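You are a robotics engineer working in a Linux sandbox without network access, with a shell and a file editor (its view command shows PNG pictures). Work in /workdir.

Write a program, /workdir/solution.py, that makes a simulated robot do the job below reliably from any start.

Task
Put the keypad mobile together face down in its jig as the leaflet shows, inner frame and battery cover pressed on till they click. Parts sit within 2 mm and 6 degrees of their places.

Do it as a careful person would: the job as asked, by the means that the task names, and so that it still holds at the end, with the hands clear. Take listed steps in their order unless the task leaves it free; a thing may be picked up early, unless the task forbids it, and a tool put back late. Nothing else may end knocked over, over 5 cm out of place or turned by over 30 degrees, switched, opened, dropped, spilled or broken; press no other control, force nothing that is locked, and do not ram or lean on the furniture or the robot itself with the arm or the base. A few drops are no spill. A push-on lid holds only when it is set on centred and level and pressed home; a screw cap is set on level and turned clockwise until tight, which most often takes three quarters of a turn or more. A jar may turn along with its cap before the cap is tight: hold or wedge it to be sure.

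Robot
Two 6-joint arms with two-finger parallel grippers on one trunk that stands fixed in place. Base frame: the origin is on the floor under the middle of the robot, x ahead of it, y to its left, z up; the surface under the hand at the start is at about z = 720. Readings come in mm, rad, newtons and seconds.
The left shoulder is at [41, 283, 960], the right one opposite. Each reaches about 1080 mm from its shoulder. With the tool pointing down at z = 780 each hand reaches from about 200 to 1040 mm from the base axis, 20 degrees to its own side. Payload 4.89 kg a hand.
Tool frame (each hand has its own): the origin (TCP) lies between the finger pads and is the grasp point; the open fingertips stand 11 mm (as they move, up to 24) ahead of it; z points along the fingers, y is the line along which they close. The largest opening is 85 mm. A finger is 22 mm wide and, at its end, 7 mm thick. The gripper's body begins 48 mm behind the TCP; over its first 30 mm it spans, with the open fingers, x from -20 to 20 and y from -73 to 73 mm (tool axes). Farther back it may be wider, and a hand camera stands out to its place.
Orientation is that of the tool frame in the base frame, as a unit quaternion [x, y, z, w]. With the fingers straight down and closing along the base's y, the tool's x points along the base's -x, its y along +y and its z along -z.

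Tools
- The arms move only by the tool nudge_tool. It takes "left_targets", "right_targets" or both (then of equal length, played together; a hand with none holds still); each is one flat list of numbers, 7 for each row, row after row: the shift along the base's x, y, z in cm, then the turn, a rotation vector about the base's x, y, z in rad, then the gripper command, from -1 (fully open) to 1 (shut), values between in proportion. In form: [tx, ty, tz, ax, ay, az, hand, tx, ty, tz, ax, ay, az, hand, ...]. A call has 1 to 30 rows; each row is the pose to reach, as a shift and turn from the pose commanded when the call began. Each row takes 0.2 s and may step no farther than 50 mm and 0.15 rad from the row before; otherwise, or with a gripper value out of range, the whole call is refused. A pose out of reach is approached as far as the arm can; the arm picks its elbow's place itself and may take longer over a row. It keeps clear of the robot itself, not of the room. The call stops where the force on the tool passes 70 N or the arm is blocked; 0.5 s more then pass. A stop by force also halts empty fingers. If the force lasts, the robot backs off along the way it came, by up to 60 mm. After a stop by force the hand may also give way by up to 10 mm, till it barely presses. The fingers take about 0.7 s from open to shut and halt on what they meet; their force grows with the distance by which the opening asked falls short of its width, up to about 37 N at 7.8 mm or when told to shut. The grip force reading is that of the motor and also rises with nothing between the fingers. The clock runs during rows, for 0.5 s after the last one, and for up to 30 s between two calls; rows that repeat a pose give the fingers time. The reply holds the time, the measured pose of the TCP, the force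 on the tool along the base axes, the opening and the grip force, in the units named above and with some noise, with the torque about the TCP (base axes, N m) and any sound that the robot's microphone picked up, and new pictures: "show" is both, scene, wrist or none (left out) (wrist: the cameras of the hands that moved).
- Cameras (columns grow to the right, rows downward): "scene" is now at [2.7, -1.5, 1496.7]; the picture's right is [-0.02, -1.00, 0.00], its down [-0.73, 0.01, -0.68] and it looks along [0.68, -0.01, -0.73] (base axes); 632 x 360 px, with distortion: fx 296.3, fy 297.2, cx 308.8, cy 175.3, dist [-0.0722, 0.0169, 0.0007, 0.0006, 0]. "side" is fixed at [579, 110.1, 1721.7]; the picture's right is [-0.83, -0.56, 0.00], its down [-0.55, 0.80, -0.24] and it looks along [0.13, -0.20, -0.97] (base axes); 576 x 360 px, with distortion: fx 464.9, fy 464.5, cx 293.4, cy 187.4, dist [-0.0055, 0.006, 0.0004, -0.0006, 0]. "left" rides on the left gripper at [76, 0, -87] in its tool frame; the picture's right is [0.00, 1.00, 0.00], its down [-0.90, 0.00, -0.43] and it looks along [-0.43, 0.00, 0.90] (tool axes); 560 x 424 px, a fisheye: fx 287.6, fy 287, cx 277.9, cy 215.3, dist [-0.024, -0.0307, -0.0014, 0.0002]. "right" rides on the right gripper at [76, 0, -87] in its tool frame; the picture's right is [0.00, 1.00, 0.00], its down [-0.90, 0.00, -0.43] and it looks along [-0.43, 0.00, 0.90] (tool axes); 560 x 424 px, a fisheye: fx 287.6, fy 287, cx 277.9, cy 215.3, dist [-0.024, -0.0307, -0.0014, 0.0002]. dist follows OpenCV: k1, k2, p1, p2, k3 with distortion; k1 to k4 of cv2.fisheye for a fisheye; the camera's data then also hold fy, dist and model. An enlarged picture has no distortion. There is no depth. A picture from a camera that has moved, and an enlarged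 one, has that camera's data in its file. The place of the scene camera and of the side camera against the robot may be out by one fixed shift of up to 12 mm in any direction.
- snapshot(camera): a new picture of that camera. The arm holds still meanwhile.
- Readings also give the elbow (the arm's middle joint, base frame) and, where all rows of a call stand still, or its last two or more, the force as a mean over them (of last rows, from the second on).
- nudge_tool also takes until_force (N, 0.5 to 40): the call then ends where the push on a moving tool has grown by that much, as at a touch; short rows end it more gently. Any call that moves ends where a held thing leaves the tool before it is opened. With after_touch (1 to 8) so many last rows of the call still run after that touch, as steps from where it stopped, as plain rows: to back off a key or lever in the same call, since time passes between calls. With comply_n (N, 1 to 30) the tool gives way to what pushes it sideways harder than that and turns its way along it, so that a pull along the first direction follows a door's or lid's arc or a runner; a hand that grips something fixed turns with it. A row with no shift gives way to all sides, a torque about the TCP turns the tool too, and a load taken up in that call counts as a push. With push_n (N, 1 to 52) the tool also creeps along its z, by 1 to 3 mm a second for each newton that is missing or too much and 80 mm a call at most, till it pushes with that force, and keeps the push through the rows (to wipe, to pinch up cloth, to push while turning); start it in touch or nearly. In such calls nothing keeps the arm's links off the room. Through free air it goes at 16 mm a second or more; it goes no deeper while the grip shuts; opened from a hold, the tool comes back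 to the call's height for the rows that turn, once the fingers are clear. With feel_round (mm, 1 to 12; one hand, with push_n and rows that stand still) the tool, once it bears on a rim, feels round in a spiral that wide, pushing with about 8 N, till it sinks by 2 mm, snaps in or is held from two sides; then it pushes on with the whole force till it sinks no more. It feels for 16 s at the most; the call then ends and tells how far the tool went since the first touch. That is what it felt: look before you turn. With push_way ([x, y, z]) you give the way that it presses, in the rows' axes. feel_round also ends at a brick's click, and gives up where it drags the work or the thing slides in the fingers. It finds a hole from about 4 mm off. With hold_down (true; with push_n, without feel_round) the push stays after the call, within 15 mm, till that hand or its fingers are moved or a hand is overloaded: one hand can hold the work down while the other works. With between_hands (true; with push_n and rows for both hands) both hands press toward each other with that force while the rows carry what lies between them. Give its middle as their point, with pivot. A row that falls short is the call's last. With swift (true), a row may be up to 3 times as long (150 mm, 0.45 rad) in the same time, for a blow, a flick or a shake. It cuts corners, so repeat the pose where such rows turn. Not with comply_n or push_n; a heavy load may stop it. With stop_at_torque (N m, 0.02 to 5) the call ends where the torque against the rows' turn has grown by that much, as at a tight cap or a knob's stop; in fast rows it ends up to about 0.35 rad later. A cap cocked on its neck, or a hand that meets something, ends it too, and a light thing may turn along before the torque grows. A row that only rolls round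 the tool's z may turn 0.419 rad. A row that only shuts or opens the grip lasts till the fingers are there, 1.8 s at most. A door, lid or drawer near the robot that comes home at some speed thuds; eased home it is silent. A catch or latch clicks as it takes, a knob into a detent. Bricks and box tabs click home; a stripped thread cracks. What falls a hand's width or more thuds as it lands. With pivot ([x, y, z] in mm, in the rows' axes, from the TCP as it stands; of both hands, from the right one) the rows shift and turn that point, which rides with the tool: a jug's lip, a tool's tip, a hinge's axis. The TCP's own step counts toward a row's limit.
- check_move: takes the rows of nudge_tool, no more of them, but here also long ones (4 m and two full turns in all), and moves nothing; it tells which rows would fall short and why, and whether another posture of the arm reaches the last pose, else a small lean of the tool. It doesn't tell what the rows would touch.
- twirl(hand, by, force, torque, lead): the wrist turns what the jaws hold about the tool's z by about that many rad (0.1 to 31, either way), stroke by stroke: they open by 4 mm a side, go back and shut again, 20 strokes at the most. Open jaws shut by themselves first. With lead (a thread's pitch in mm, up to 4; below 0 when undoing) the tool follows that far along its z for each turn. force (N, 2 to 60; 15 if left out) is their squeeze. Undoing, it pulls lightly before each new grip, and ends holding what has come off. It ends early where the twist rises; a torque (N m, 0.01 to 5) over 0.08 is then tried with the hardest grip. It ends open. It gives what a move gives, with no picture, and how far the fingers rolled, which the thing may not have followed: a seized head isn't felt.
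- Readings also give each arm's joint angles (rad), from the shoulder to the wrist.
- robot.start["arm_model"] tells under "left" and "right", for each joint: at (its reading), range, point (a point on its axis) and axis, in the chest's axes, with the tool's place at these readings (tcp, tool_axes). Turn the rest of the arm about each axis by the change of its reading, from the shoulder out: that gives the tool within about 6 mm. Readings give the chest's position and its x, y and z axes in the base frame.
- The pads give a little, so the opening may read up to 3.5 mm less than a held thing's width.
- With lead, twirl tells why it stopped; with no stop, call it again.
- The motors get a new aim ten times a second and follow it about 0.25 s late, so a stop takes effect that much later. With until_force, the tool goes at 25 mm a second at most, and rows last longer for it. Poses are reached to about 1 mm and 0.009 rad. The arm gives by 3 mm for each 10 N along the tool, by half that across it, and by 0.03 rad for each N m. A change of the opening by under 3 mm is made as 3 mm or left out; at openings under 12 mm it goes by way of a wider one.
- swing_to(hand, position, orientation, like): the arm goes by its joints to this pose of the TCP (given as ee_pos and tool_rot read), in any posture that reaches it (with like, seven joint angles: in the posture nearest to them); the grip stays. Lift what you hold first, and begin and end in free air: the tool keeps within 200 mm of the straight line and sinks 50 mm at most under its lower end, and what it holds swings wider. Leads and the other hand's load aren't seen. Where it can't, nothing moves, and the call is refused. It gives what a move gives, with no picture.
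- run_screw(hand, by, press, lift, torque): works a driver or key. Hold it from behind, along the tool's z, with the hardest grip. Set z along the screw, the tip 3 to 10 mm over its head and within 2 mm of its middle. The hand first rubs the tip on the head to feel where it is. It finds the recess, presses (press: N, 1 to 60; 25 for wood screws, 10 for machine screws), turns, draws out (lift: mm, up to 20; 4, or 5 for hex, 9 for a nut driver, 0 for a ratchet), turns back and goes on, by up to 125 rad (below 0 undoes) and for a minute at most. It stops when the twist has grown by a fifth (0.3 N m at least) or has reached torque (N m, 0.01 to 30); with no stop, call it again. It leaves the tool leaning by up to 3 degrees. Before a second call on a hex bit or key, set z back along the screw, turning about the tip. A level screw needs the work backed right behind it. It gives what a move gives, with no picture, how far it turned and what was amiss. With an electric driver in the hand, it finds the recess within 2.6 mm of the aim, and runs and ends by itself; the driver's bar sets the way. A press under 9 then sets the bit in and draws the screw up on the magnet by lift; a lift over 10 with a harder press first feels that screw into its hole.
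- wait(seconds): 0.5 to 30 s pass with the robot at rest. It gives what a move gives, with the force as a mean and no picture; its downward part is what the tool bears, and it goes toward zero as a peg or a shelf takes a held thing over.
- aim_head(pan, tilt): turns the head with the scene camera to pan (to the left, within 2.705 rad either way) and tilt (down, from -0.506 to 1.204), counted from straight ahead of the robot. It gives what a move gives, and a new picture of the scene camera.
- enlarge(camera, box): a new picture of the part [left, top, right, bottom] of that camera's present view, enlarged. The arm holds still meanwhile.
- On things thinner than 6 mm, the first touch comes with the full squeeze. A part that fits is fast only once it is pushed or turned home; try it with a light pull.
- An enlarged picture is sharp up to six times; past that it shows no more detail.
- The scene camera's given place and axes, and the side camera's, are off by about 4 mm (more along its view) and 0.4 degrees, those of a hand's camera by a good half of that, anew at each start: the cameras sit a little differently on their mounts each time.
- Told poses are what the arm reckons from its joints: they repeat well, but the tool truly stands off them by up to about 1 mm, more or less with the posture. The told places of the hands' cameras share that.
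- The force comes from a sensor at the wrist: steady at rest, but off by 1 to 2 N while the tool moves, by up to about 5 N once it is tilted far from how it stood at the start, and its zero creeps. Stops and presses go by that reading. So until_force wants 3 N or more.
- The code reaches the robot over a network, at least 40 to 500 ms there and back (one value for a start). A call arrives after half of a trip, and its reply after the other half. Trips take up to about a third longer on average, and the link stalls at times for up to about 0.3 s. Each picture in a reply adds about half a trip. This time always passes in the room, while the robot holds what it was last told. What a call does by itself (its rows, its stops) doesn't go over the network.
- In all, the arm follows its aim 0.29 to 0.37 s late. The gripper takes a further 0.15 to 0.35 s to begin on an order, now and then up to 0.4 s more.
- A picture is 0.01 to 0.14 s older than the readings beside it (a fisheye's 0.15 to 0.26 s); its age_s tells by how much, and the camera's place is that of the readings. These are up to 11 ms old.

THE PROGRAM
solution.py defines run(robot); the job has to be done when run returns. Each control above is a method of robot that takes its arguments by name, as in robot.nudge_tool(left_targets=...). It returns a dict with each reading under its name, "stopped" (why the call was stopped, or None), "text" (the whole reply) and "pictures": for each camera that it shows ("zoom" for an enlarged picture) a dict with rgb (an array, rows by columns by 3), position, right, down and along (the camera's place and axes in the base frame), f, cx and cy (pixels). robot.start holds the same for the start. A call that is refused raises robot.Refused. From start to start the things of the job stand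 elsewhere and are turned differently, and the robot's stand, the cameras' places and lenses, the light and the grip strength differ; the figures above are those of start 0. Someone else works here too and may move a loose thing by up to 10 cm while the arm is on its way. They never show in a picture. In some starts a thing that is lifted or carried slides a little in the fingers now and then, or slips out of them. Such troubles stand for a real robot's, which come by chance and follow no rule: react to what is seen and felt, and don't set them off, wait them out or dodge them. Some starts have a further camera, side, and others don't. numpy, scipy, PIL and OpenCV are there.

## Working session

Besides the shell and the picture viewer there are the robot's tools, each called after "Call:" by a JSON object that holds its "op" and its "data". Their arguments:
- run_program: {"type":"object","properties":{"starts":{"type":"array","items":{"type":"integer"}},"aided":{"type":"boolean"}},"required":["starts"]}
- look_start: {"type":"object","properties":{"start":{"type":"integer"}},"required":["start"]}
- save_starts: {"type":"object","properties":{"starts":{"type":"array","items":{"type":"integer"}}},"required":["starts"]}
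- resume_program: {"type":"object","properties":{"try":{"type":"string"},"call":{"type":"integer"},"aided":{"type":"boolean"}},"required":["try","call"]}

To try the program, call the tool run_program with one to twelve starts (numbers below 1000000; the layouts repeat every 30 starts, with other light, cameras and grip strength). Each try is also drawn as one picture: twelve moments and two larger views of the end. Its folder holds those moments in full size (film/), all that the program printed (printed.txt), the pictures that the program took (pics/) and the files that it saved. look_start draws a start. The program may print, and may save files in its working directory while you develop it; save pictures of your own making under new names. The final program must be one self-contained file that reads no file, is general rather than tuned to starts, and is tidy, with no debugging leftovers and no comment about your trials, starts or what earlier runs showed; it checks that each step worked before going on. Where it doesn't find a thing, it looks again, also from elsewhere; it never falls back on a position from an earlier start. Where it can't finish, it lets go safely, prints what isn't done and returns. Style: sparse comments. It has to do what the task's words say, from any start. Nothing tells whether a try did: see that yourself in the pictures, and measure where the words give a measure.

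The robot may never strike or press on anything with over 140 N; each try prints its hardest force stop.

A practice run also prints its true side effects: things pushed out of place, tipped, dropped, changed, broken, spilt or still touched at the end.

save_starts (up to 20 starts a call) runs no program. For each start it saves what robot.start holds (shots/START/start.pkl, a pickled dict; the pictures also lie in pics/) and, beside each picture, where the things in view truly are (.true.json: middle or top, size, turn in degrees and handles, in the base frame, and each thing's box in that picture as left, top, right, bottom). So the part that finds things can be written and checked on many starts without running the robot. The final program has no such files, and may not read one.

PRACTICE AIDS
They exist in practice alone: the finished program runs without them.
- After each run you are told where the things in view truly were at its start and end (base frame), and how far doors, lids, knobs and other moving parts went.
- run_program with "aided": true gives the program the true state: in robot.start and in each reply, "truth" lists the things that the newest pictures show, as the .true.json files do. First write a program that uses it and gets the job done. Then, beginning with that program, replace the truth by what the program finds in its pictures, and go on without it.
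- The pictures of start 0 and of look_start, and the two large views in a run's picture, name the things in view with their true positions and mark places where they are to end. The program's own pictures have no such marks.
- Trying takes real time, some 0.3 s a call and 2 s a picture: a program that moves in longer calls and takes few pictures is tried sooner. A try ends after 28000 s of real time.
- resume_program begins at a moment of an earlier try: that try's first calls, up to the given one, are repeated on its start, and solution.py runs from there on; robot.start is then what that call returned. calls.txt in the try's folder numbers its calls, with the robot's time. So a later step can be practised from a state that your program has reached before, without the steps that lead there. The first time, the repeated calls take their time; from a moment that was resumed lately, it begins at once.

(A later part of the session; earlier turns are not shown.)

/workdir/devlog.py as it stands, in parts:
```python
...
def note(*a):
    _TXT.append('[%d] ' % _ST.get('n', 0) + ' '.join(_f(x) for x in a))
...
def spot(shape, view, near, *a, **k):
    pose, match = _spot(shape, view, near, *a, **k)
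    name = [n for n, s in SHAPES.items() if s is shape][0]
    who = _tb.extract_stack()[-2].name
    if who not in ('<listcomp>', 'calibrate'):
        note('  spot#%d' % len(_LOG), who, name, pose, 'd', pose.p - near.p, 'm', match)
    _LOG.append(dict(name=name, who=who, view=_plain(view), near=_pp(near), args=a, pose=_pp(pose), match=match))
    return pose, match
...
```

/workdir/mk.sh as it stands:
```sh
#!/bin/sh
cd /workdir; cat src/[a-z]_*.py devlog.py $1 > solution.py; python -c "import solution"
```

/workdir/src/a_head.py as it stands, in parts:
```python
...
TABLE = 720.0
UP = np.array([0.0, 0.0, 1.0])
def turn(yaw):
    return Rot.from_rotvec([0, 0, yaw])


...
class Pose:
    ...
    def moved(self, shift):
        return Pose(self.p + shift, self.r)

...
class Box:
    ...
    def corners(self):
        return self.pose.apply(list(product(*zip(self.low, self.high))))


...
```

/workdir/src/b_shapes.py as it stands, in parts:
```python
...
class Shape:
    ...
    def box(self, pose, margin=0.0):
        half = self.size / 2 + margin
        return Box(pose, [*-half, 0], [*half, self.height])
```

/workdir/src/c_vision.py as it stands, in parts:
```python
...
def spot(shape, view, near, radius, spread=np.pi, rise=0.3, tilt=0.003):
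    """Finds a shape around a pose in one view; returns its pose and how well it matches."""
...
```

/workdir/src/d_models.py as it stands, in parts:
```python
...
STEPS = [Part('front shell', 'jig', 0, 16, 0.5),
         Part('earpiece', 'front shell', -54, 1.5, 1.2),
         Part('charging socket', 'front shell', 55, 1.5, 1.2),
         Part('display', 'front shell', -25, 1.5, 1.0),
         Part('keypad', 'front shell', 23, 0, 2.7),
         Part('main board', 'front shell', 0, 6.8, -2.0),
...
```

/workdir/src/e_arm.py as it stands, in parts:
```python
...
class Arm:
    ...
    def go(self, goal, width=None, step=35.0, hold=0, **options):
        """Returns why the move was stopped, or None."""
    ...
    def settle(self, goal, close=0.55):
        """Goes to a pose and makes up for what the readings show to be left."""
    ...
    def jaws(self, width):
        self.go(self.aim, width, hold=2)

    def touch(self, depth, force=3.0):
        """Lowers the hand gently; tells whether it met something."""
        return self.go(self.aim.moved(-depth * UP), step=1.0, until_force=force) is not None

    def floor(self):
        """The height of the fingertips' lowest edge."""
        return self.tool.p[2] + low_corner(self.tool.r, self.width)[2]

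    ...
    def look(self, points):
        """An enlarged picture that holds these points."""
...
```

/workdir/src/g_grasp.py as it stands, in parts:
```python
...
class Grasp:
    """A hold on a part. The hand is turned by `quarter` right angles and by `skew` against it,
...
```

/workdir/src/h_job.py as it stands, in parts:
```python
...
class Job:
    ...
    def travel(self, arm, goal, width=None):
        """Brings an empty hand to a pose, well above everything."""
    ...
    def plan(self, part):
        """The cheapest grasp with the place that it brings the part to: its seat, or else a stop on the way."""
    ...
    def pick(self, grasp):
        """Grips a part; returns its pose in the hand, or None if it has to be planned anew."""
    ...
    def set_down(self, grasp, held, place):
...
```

Call:
{"op": "resume_program", "data": {"try": "018_start0", "call": 359}}

```text
start 0: the program ran to its end; ended at 655 s after 44 calls; force stops 0; side effects: none; picture: runs/019_start0/film.png
truly, at the start (base frame, mm): blue front shell middle [709.0, -133.0, 725.0], turned 4.0 degrees; red earpiece middle [814.0, 245.0, 722.0], turned -19.0 degrees; silver charging socket middle [533.0, -44.0, 722.0], turned -48.0 degrees; white display middle [928.0, 146.0, 722.0], turned 146.0 degrees; grey keypad middle [911.0, 249.0, 723.0], turned 83.0 degrees; green main board middle [888.0, 41.0, 730.0], turned -82.0 degrees; yellow torch lamp middle [612.0, -190.0, 723.0], turned 129.0 degrees; black phone camera middle [939.0, -180.0, 723.0], turned -93.0 degrees; gold vibration motor middle [936.0, -72.0, 723.0], turned -107.0 degrees; orange ringer middle [827.0, -126.0, 723.0], turned 133.0 degrees; keypad mobile battery middle [787.0,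 -278.0, 723.0], turned 12.0 degrees; grey inner frame middle [671.0, 188.0, 725.0], turned 8.0 degrees; blue battery cover middle [661.0, 314.0, 724.0], turned -168.0 degrees; return label middle [823.0, 355.0, 795.0], turned -90.0 degrees; brown mailer right inner wall middle [672.0, 417.0, 721.0], turned to 0.0 degrees (shut 90.0, open 0.0); brown mailer right wall top middle [672.0, 449.0, 721.0], turned to 0.0 degrees (shut 90.0, open 0.0)
truly, at the end (base frame, mm): blue front shell middle [790.0, 20.0, 741.0], turned -90.0 degrees; yellow torch lamp middle [790.0, 74.0, 751.0], turned 90.0 degrees; black phone camera middle [791.0, 60.0, 751.0], turned 1.0 degrees; gold vibration motor middle [790.0, 24.0, 752.0], turned 163.0 degrees; orange ringer middle [787.0, 41.0, 752.0], turned 92.0 degrees; keypad mobile battery middle [790.0, -12.0, 751.0], turned -90.0 degrees; grey inner frame middle [790.0, 20.0, 745.0], turned -90.0 degrees; blue battery cover middle [661.0, 314.0, 724.0], turned -168.0 degrees; main board rest middle [888.0, 41.0, 724.0], turned -82.0 degrees; keypad mobile leaflet middle [1098.0, -43.0, 853.0], turned -95.0 degrees; return label middle [823.0, 355.0, 795.0], turned -90.0 degrees; label feeder middle [866.0, 355.0, 757.0], turned -90.0 degrees; brown mailer right front ear middle [587.0, 490.0, 721.0], turned to -0.0 degrees (shut 90.0, open 0.0); brown mailer front wall middle [586.0, 610.0, 721.0], turned to 0.0 degrees (shut 90.0, open 0.0); brown mailer right outer wall middle [672.0, 482.0, 721.0], turned to -0.0 degrees (shut 90.0, open 0.0); brown mailer left front ear middle [587.0, 730.0, 721.0], turned to -0.0 degrees (shut 90.0, open 0.0)
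truly, parts that move: brown mailer right inner wall turns from 90 (shut) to 0 (open) degrees: 0 at the start, 0 to 0 on the way, 0 at the end; brown mailer right wall top turns from 90 (shut) to 0 (open) degrees: 0 at the start, 0 to 0 on the way, 0 at the end; brown mailer right back ear turns from 90 (shut) to 0 (open) degrees: 0 at the start, 0 to 0 on the way, 0 at the end; brown mailer right outer wall turns from 90 (shut) to 0 (open) degrees: -0 at the start, -0 to -0 on the way, -0 at the end; brown mailer right front ear turns from 90 (shut) to 0 (open) degrees: -0 at the start, -0 to -0 on the way, -0 at the end; brown mailer front wall turns from 90 (shut) to 0 (open) degrees: 0 at the start, 0 to 0 on the way, 0 at the end; brown mailer left front ear turns from 90 (shut) to 0 (open) degrees: -0 at the start, -0 to -0 on the way, -0 at the end
real 44s cpu 1s
```

```bash
cd /workdir && cat runs/019_start0/notes.txt | cut -c1-220
```

```text
[224] -54.50 0 753.20
[230] -22 0 754.20
[236] 32 0 753.30
[242] -45 24 749.90
[249] 0 60 719.80
```

View /workdir/runs/019_start0/side.png

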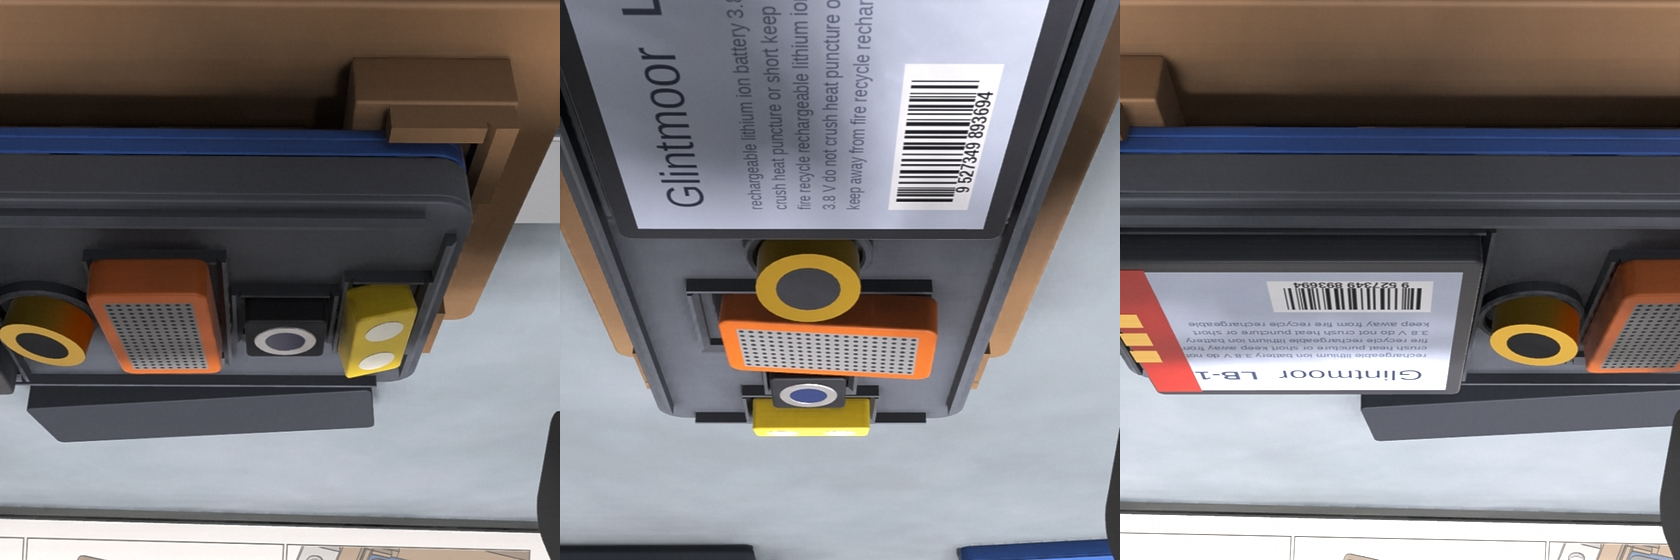

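```bash
cd /workdir && cat > tmp/x7.py <<'EOF'
RESUME=('016',184)
def experiment(job):
    arm=job.arms[0]; bench=job.bench
    part=STEPS[5]; shape=part.shape
    g,goal=job.plan(part)
    held=job.pick(g)
    pose=Pose([680,19,720],bench.jig.r)
    job.set_down(g,held,pose)
    for mode in ('touch','touch','press1','press2','lean'):
        g=Grasp(part,arm,True,g.quarter,0.15 if mode=='lean' else 0.0,0,0.0); g.hold=0
        job.travel(arm,g.tool(pose).moved(40*UP),50)
        view=arm.look(shape.box(pose,15).corners())
        new,m=spot(shape,view,pose,20,0.5)
        note('moved',new.p-pose.p,np.degrees(new.yaw-pose.yaw))
        if m<0.5: return
        pose=Pose([*new.p[:2],TABLE],turn(new.yaw))
        tool=g.tool(pose)
        arm.settle(tool.moved(5*UP))
        arm.touch(10); floor=arm.floor()
        if mode.startswith('press'): arm.go(arm.aim.moved(-int(mode[-1])*UP),hold=1)
        note('before',arm.floor()-floor,arm.force)
        arm.jaws(0)
        w=arm.width; f=arm.force
        s=arm.go(arm.aim.moved(8*UP),step=2,hold=3)
        v=arm.look(shape.box(pose,12).corners()); now,m=spot(shape,v,pose.moved(8*UP),5,0.3,3,0.1)
        note('TEST',mode,'floor',floor,'w',w,arm.width,f,s)
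        if arm.width>30:
            arm.go(arm.aim.moved([-50,0,30]),step=25); arm.go(arm.aim.moved([50,0,-30]),step=25,hold=1); note('after shake',arm.width)
            arm.touch(12)
        arm.jaws(50)
EOF
./mk.sh tmp/x7.py
```

```text
(no output)
```

Call:
{"op": "resume_program", "data": {"try": "016_start0", "call": 184}}

```text
start 0: the program ran to its end; ended at 406 s after 67 calls; force stops 0; side effects: none; picture: runs/020_start0/film.png
truly, at the start (base frame, mm): blue front shell middle [709.0, -133.0, 725.0], turned 4.0 degrees; red earpiece middle [814.0, 245.0, 722.0], turned -19.0 degrees; silver charging socket middle [533.0, -44.0, 722.0], turned -48.0 degrees; white display middle [928.0, 146.0, 722.0], turned 146.0 degrees; grey keypad middle [911.0, 249.0, 723.0], turned 83.0 degrees; green main board middle [888.0, 41.0, 730.0], turned -82.0 degrees; yellow torch lamp middle [612.0, -190.0, 723.0], turned 129.0 degrees; black phone camera middle [939.0, -180.0, 723.0], turned -93.0 degrees; gold vibration motor middle [936.0, -72.0, 723.0], turned -107.0 degrees; orange ringer middle [827.0, -126.0, 723.0], turned 133.0 degrees; keypad mobile battery middle [787.0, -278.0, 723.0], turned 12.0 degrees; grey inner frame middle [671.0, 188.0, 725.0], turned 8.0 degrees; blue battery cover middle [661.0, 314.0, 724.0], turned -168.0 degrees; return label middle [823.0, 355.0, 795.0], turned -90.0 degrees; brown mailer right inner wall middle [672.0, 417.0, 721.0], turned to 0.0 degrees (shut 90.0, open 0.0); brown mailer right wall top middle [672.0, 449.0, 721.0], turned to 0.0 degrees (shut 90.0, open 0.0)
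truly, at the end (base frame, mm): blue front shell middle [790.0, 19.0, 741.0], turned -90.0 degrees; red earpiece middle [791.0, 73.0, 740.0], turned -90.0 degrees; silver charging socket middle [791.0, -36.0, 740.0], turned -90.0 degrees; white display middle [791.0, 44.0, 740.0], turned -90.0 degrees; grey keypad middle [790.0, -3.0, 740.0], turned -90.0 degrees; green main board middle [714.0, 17.0, 722.0], turned -90.0 degrees; yellow torch lamp middle [612.0, -190.0, 723.0], turned 129.0 degrees; black phone camera middle [939.0, -180.0, 723.0], turned -93.0 degrees; gold vibration motor middle [936.0, -72.0, 723.0], turned -107.0 degrees; orange ringer middle [827.0, -126.0, 723.0], turned 133.0 degrees; keypad mobile battery middle [787.0, -278.0, 723.0], turned 12.0 degrees; grey inner frame middle [671.0, 188.0, 725.0], turned 8.0 degrees; blue battery cover middle [661.0, 314.0, 724.0], turned -168.0 degrees; return label middle [823.0, 355.0, 795.0], turned -90.0 degrees; label feeder middle [866.0, 355.0, 757.0], turned -90.0 degrees; keypad mobile leaflet middle [1098.0, -43.0, 853.0], turned -95.0 degrees
truly, parts that move: brown mailer right inner wall turns from 90 (shut) to 0 (open) degrees: 0 at the start, 0 to 0 on the way, 0 at the end; brown mailer right wall top turns from 90 (shut) to 0 (open) degrees: 0 at the start, 0 to 0 on the way, 0 at the end; brown mailer right front ear turns from 90 (shut) to 0 (open) degrees: -0 at the start, -0 to -0 on the way, -0 at the end; brown mailer front wall turns from 90 (shut) to 0 (open) degrees: 0 at the start, 0 to 0 on the way, 0 at the end; brown mailer right outer wall turns from 90 (shut) to 0 (open) degrees: -0 at the start, -0 to -0 on the way, -0 at the end; brown mailer right lid wing turns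 from 90 (shut) to 0 (open) degrees: 0 at the start, 0 to 0 on the way, 0 at the end
real 67s cpu 5s
```

```bash
cd /workdir && cat runs/020_start0/notes.txt | cut -c1-220
```

```text
[189]   spot#0 pick main board [888.62  40.53 727.71] y-81.6 t0.1 d [ 0.68  1.08 -0.29] m 0.91
[195] gripped 44.10 h -2.01 floor 720.00
[196]   spot#1 pick main board [889.08  41.08 728.02] y-81.6 t0.0 d [0.46 0.54 0.02] m 0.82
[205]   spot#2 experiment main board [679.06  17.98 720.14] y-90.3 t0.0 d [-0.94 -1.02  0.14] m 0.87
[205] moved [-0.94 -1.02  0.14] -0.26
[208] before 0.00 [-0.2  0.6  1. ]
[210]   STOP stopped in row 6 (left hand): the held thing left the tool; the commanded pose is now the measured one
[211]   spot#3 experiment main board [687.42  18.22 726.87] y-88.8 t6.0 d [ 8.36  0.24 -1.13] m 0.61
[211] TEST touch floor 720.26 w 0.00 0.00 [-1.6 -0.5 11.2] stopped in row 6 (left hand): the held thing left the tool; the commanded pose is now the measured one
[214]   spot#4 experiment main board [689.09  17.74 720.19] y-90.5 t0.0 d [10.03 -0.24  0.19] m 0.89
[214] moved [10.03 -0.24  0.19] -0.13
[217] before 0.00 [-0.1  0.8  1.3]
[219]   STOP stopped in row 6 (left hand): the held thing left the tool; the commanded pose is now the measured one
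[220]   spot#5 experiment main board [696.62  17.55 725.96] y-90.0 t5.3 d [ 7.52 -0.19 -2.04] m 0.73
[220] TEST touch floor 720.22 w 0.00 0.00 [-1.9  0.6 11.8] stopped in row 6 (left hand): the held thing left the tool; the commanded pose is now the measured one
[223]   spot#6 experiment main board [697.67  18.11 720.12] y-90.6 t0.0 d [8.58 0.37 0.12] m 0.89
[223] moved [8.58 0.37 0.12] -0.18
[227] before 0.05 [0.7 0.1 2.7]
[228]   STOP stopped in row 1 (left hand): the held thing left the tool; the commanded pose is now the measured one
[230]   spot#7 experiment main board [699.81  17.53 724.16] y-90.9 t6.4 d [ 2.14 -0.58 -3.84] m 0.72
[230] TEST press1 floor 720.28 w 0.00 0.00 [1.  0.6 4.8] None
[233]   spot#8 experiment main board [699.63  17.35 720.13] y-90.8 t0.0 d [ 1.96 -0.75  0.13] m 0.87
[233] moved [ 1.96 -0.75  0.13] -0.15
[237] before -0.10 [-1.2  1.3  4.2]
[238]   STOP stopped in row 1 (left hand): the held thing left the tool; the commanded pose is now the measured one
[239]   STOP stopped in row 4 (left hand): the held thing left the tool; the commanded pose is now the measured one
[240]   spot#9 experiment main board [705.34  16.74 723.12] y-90.1 t1.9 d [ 5.72 -0.62 -4.88] m 0.81
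[240] TEST press2 floor 720.12 w 0.00 0.00 [0.4 0.6 4.7] stopped in row 4 (left hand): the held thing left the tool; the commanded pose is now the measured one
[243]   spot#10 experiment main board [706.07  17.13 720.21] y-90.5 t0.0 d [ 6.44 -0.22  0.21] m 0.85
[243] moved [ 6.44 -0.22  0.21] 0.33
[247] before 0.00 [1.2 0.5 0.5]
[250]   spot#11 experiment main board [713.82  17.49 726.31] y-88.7 t4.7 d [ 7.75  0.36 -1.69] m 0.58
[250] TEST lean floor 720.09 w 14.10 14.10 [0.5 2.  9.2] None
```

```bash
cd /workdir && cat > tmp/x7.py <<'EOF'
RESUME=('016',184)
def experiment(job):
    arm=job.arms[0]; bench=job.bench
    part=STEPS[5]; shape=part.shape
    g,goal=job.plan(part)
    held=job.pick(g)
    pose=Pose([660,19,720],bench.jig.r)
    job.set_down(g,held,pose)
    for mode,x,y,w0,w1,lean,q in (('gentle',0,0,44,42.8,0,2),('gentle',0,0,44,41,0,2),('small',-6.5,-9,14,0,0,2),('small gentle',-6.5,-9,14,12,0,2),('small lean',-6.5,-9,14,0,0.15,2),('big',-30,-1,30,0,0,2),('big gentle',-30,-1,30,28,0,2),('edge lean gentle',0,0,44,42.5,0.3,2)):
        g=Grasp(part,arm,True,q,lean,0,0.0); g.hold=0 if w0==44 else 1.6; g.width=w0
        job.travel(arm,g.tool(pose).moved(40*UP),w0+5)
        view=arm.look(shape.box(pose,15).corners())
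        new,m=spot(shape,view,pose,20,0.5)
        note('moved',new.p-pose.p,np.degrees(new.yaw-pose.yaw))
        if m<0.5: return
        pose=Pose([*new.p[:2],TABLE],turn(new.yaw))
        tool=g.tool(pose@Pose([x,y,0]))
        arm.settle(tool.moved(5*UP))
        arm.touch(10); floor=arm.floor()
        arm.jaws(w1)
        w=arm.width; f=arm.force
        s=arm.go(arm.aim.moved(10*UP),step=2,hold=3)
        v=arm.look(shape.box(pose,12).corners()); now,m=spot(shape,v,pose.moved(10*UP),5,0.3,5,0.1)
        note('TEST',mode,'floor',floor,'w',w,arm.width,f,s)
        if now.p[2]>725:
            s=arm.go(arm.aim.moved([-30,0,10]),step=15) or arm.go(arm.aim.moved([30,0,-10]),step=15,hold=1); note('after shake',arm.width,s)
            v=arm.look(shape.box(pose,12).corners()); now,m=spot(shape,v,pose.moved(10*UP),5,0.3,5,0.1)
            arm.touch(14)
        arm.jaws(w0+5)
EOF
./mk.sh tmp/x7.py; sed -i "s/if who not in ('<listcomp>', 'calibrate'):/if who not in ('<listcomp>', 'calibrate'):/" devlog.py
```

```text
(no output)
```

Call:
{"op": "resume_program", "data": {"try": "016_start0", "call": 184}}

```text
start 0: the program ran to its end; ended at 481 s after 120 calls; force stops 0; side effects: none; picture: runs/021_start0/film.png
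truly, at the start (base frame, mm): blue front shell middle [709.0, -133.0, 725.0], turned 4.0 degrees; red earpiece middle [814.0, 245.0, 722.0], turned -19.0 degrees; silver charging socket middle [533.0, -44.0, 722.0], turned -48.0 degrees; white display middle [928.0, 146.0, 722.0], turned 146.0 degrees; grey keypad middle [911.0, 249.0, 723.0], turned 83.0 degrees; green main board middle [888.0, 41.0, 730.0], turned -82.0 degrees; yellow torch lamp middle [612.0, -190.0, 723.0], turned 129.0 degrees; black phone camera middle [939.0, -180.0, 723.0], turned -93.0 degrees; gold vibration motor middle [936.0, -72.0, 723.0], turned -107.0 degrees; orange ringer middle [827.0, -126.0, 723.0], turned 133.0 degrees; keypad mobile battery middle [787.0, -278.0, 723.0], turned 12.0 degrees; grey inner frame middle [671.0, 188.0, 725.0], turned 8.0 degrees; blue battery cover middle [661.0, 314.0, 724.0], turned -168.0 degrees; return label middle [823.0, 355.0, 795.0], turned -90.0 degrees; brown mailer right inner wall middle [672.0, 417.0, 721.0], turned to 0.0 degrees (shut 90.0, open 0.0); brown mailer right wall top middle [672.0, 449.0, 721.0], turned to 0.0 degrees (shut 90.0, open 0.0)
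truly, at the end (base frame, mm): blue front shell middle [790.0, 19.0, 741.0], turned -90.0 degrees; red earpiece middle [791.0, 73.0, 740.0], turned -90.0 degrees; silver charging socket middle [791.0, -36.0, 740.0], turned -90.0 degrees; white display middle [791.0, 44.0, 740.0], turned -90.0 degrees; grey keypad middle [790.0, -3.0, 740.0], turned -90.0 degrees; green main board middle [668.0, 18.0, 722.0], turned -90.0 degrees; yellow torch lamp middle [612.0, -190.0, 723.0], turned 129.0 degrees; black phone camera middle [939.0, -180.0, 723.0], turned -93.0 degrees; gold vibration motor middle [936.0, -72.0, 723.0], turned -107.0 degrees; orange ringer middle [827.0, -126.0, 723.0], turned 133.0 degrees; keypad mobile battery middle [787.0, -278.0, 723.0], turned 12.0 degrees; grey inner frame middle [671.0, 188.0, 725.0], turned 8.0 degrees; blue battery cover middle [661.0, 314.0, 724.0], turned -168.0 degrees; main board rest middle [888.0, 41.0, 724.0], turned -82.0 degrees; return label middle [823.0, 355.0, 795.0], turned -90.0 degrees; label feeder middle [866.0, 355.0, 757.0], turned -90.0 degrees
truly, parts that move: brown mailer right inner wall turns from 90 (shut) to 0 (open) degrees: 0 at the start, 0 to 0 on the way, 0 at the end; brown mailer right wall top turns from 90 (shut) to 0 (open) degrees: 0 at the start, 0 to 0 on the way, 0 at the end
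real 127s cpu 8s
```

```bash
cd /workdir && tail -n +5 runs/021_start0/notes.txt | grep -v "moved" | cut -c1-170
```

```text
[211]   spot#3 experiment main board [659.75  12.79 729.07] y-90.2 t6.1 d [ 1.   -5.55 -0.93] m 0.56
[211] TEST gentle floor 720.29 w 43.10 42.80 [0.4 0.6 2.5] None
[213] after shake 42.80 None
[214]   spot#4 experiment main board [658.93  18.39 722.21] y-90.4 t5.2 d [ 0.19  0.05 -7.79] m 0.56
[218]   spot#5 experiment main board [658.52  18.28 720.17] y-90.2 t0.0 d [-0.22 -0.06  0.17] m 0.87
[223]   spot#6 experiment main board [653.45  18.19 725.16] y-90.0 t3.8 d [-5.08 -0.09 -4.84] m 0.51
[223] TEST gentle floor 720.18 w 41.20 41.20 [1.  0.6 4.8] None
[225] after shake 41.20 None
[226]   spot#7 experiment main board [653.38  17.94 725.18] y-89.9 t3.8 d [-5.14 -0.34 -4.82] m 0.50
[230]   spot#8 experiment main board [654.16  18.31 720.22] y-90.4 t0.0 d [-4.36  0.03  0.22] m 0.85
[235]   STOP stopped in row 4 (left hand): the held thing left the tool; the commanded pose is now the measured one
[236]   spot#9 experiment main board [655.06  18.38 721.95] y-90.2 t0.8 d [ 0.9   0.06 -8.05] m 0.89
[236] TEST small floor 721.14 w 0.00 0.00 [-0.3  0.2  4. ] stopped in row 4 (left hand): the held thing left the tool; the commanded pose is now the measured one
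[239]   spot#10 experiment main board [655.13  18.12 720.25] y-90.3 t0.0 d [ 0.97 -0.2   0.25] m 0.86
[248]   spot#11 experiment main board [654.06  17.47 725.2 ] y-89.8 t4.8 d [-1.07 -0.64 -4.8 ] m 0.69
[248] TEST small gentle floor 721.24 w 12.00 12.00 [0.  0.6 3.4] None
[250] after shake 12.00 None
[251]   spot#12 experiment main board [654.24  17.57 725.02] y-89.8 t4.8 d [-0.9  -0.55 -4.98] m 0.67
[255]   spot#13 experiment main board [655.15  18.39 719.82] y-90.4 t0.1 d [ 0.02  0.27 -0.18] m 0.73
[261]   spot#14 experiment main board [655.93  17.98 729.36] y-90.4 t3.8 d [ 0.78 -0.42 -0.64] m 0.72
[261] TEST small lean floor 721.09 w 13.70 13.70 [1.2 0.5 1. ] None
[263] after shake 13.70 None
[264]   spot#15 experiment main board [655.89  17.89 728.88] y-90.4 t3.5 d [ 0.74 -0.5  -1.12] m 0.73
[268]   spot#16 experiment main board [655.67  17.95 720.05] y-90.5 t0.0 d [ 0.52 -0.44  0.05] m 0.90
[273]   STOP stopped in row 5 (left hand): the held thing left the tool; the commanded pose is now the measured one
[274]   spot#17 experiment main board [655.38  17.69 728.57] y-90.5 t3.4 d [-0.29 -0.26 -1.43] m 0.37
[274] TEST big floor 721.16 w 0.00 0.00 [-0.7  0.5  5.8] stopped in row 5 (left hand): the held thing left the tool; the commanded pose is now the measured one
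[276] after shake 0.00 None
[277]   spot#18 experiment main board [655.93  18.08 730.83] y-90.9 t0.7 d [0.26 0.13 0.83] m 0.33
[283]   spot#19 experiment main board [666.25  17.54 720.19] y-90.8 t0.0 d [10.58 -0.41  0.19] m 0.90
[289]   spot#20 experiment main board [667.32  17.22 722.93] y-90.2 t4.0 d [ 1.08 -0.32 -7.07] m 0.51
[289] TEST big gentle floor 721.23 w 27.90 27.90 [0.4 0.4 3.8] None
[294]   spot#21 experiment main board [667.37  17.64 720.09] y-90.4 t0.1 d [1.12 0.1  0.09] m 0.83
[299]   spot#22 experiment main board [667.69  17.95 728.76] y-90.3 t0.9 d [ 0.32  0.31 -1.24] m 0.80
[299] TEST edge lean gentle floor 720.30 w 43.50 43.50 [2.5 1.1 2.1] None
[301] after shake 43.50 None
[302]   spot#23 experiment main board [667.85  17.82 728.41] y-90.3 t0.8 d [ 0.48  0.19 -1.59] m 0.79
```

```bash
cd /workdir && cat tmp/s1.py; cat ex6.py; ls runs/009_start2
```

```text
import sys; sys.path.insert(0,'/workdir')
from dv import *
np.set_printoptions(precision=2,suppress=True,linewidth=200)
ims=[]; out={}
for s in (2,4,9,13,14):
    d=pickle.load(open(f'runs/009_start{s}/survey.pkl','rb'))
    V=[unplain(v) for v in d['survey']]
    jig=Plan(V,Pose([770,0,728]),[330,450],0.4).search(JIG,np.pi/2+yaw_range(JIG,0.4,0.1),signed=True)[0][1]
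    for k,(side,vs) in enumerate(d['cal'].items()):
        C=[unplain(v) for v in vs]
        J,m,sup=calibrate(C,jig)
        print(s,side,J.p,'%.2f %.2f'%(np.degrees(J.yaw),sup),m.p,m.r.as_rotvec()*1000)
        m=Pose(m.p+C[0].told.r.inv().apply([0,0,720-J.p[2]]),m.r)
        for v in V[2*k:2*k+2]: v.pose=v.told@m
    T={key(t['name']):t for t in d['truth'] if 'size' in t and 'label' not in t['name']}
    plans={}
    for n,sh in SHAPES.items():
        t0=time.time()
        sc=1.0 if sh.size.max()<35 else 0.6 if sh.size.max()<60 else 0.4
        z=729.6 if 'board' in n else 725
        if (sc,z) not in plans: plans[sc,z]=Plan(V,Pose([745,0,z]),[330,450],sc)
        r=plans[sc,z].search(sh,yaw_range(sh,sc),count=4,signed=True)
        c=np.array(T[n]['centre'])
        print('   %-16s'%n,' '.join('%.2f%s'%(a,'*' if np.linalg.norm((b.p-c)[:2])<5 else ' ') for a,b in r),(r[0][1].p-c)[:2],'%.0f'%np.degrees(wrap(r[0][1].yaw-np.radians(T[n]['yaw']),sh.period)),'%.1fs'%(time.time()-t0))
    out[s]=[dict(rgb=p.rgb,contrast=p.contrast,seen=p.seen,k=k) for k,p in plans.items()],J.p
pickle.dump(out,open('tmp/plans.pkl','wb'))

def run(robot):
    import pickle
    arms = [Arm(robot, s) for s in ('left', 'right')]
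    out = dict(truth=robot.start['truth'], survey=[], cal={})
    T = {t['name'].split()[-1]: t for t in robot.start['truth'] if 'size' in t}
    for arm in arms:
        arm.go(arm.rest)
    for arm in arms:
        y = -205 * arm.mirror[1]
        for x in (605, 890):
            print(arm.go(Pose([x, y, 1000], DOWN), hold=2), arm.tool.p)
            out['survey'].append(vars(arm.look([[x - 76 + a, y + b, TABLE] for a in (-105, 260) for b in (-190, 190)])))
        if 'board' in T:
            c = np.array(T['board']['centre']) - [100, 0, 0]
            c[2] = 850
            p = arm.within_reach(Pose(c, DOWN)).p
            out['cal'][arm.side] = []
            for yaw in (-1.9, 0, 1.9):
                print(arm.go(Pose(p, pointing_down(yaw)), hold=2), arm.tool.p)
                out['cal'][arm.side].append(vars(arm.look([[c[0] + a, c[1] + b, TABLE] for a in (-65, 65) for b in (-110, 110)])))
        arm.go(arm.rest)
    def plain(v):
        d = dict(v)
        for k in ('told', 'pose'): d[k] = (d[k].p, d[k].r.as_quat())
        d['covers'] = [((b.pose.p, b.pose.r.as_quat()), b.low, b.high) for b in d['covers']]
        return d
    out['survey'] = [plain(v) for v in out['survey']]
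    out['cal'] = {k: [plain(v) for v in vs] for k, vs in out['cal'].items()}
    pickle.dump(out, open('survey.pkl', 'wb'))
calls.txt
film
film.png
pics
printed.txt
solution.py
survey.pkl
```

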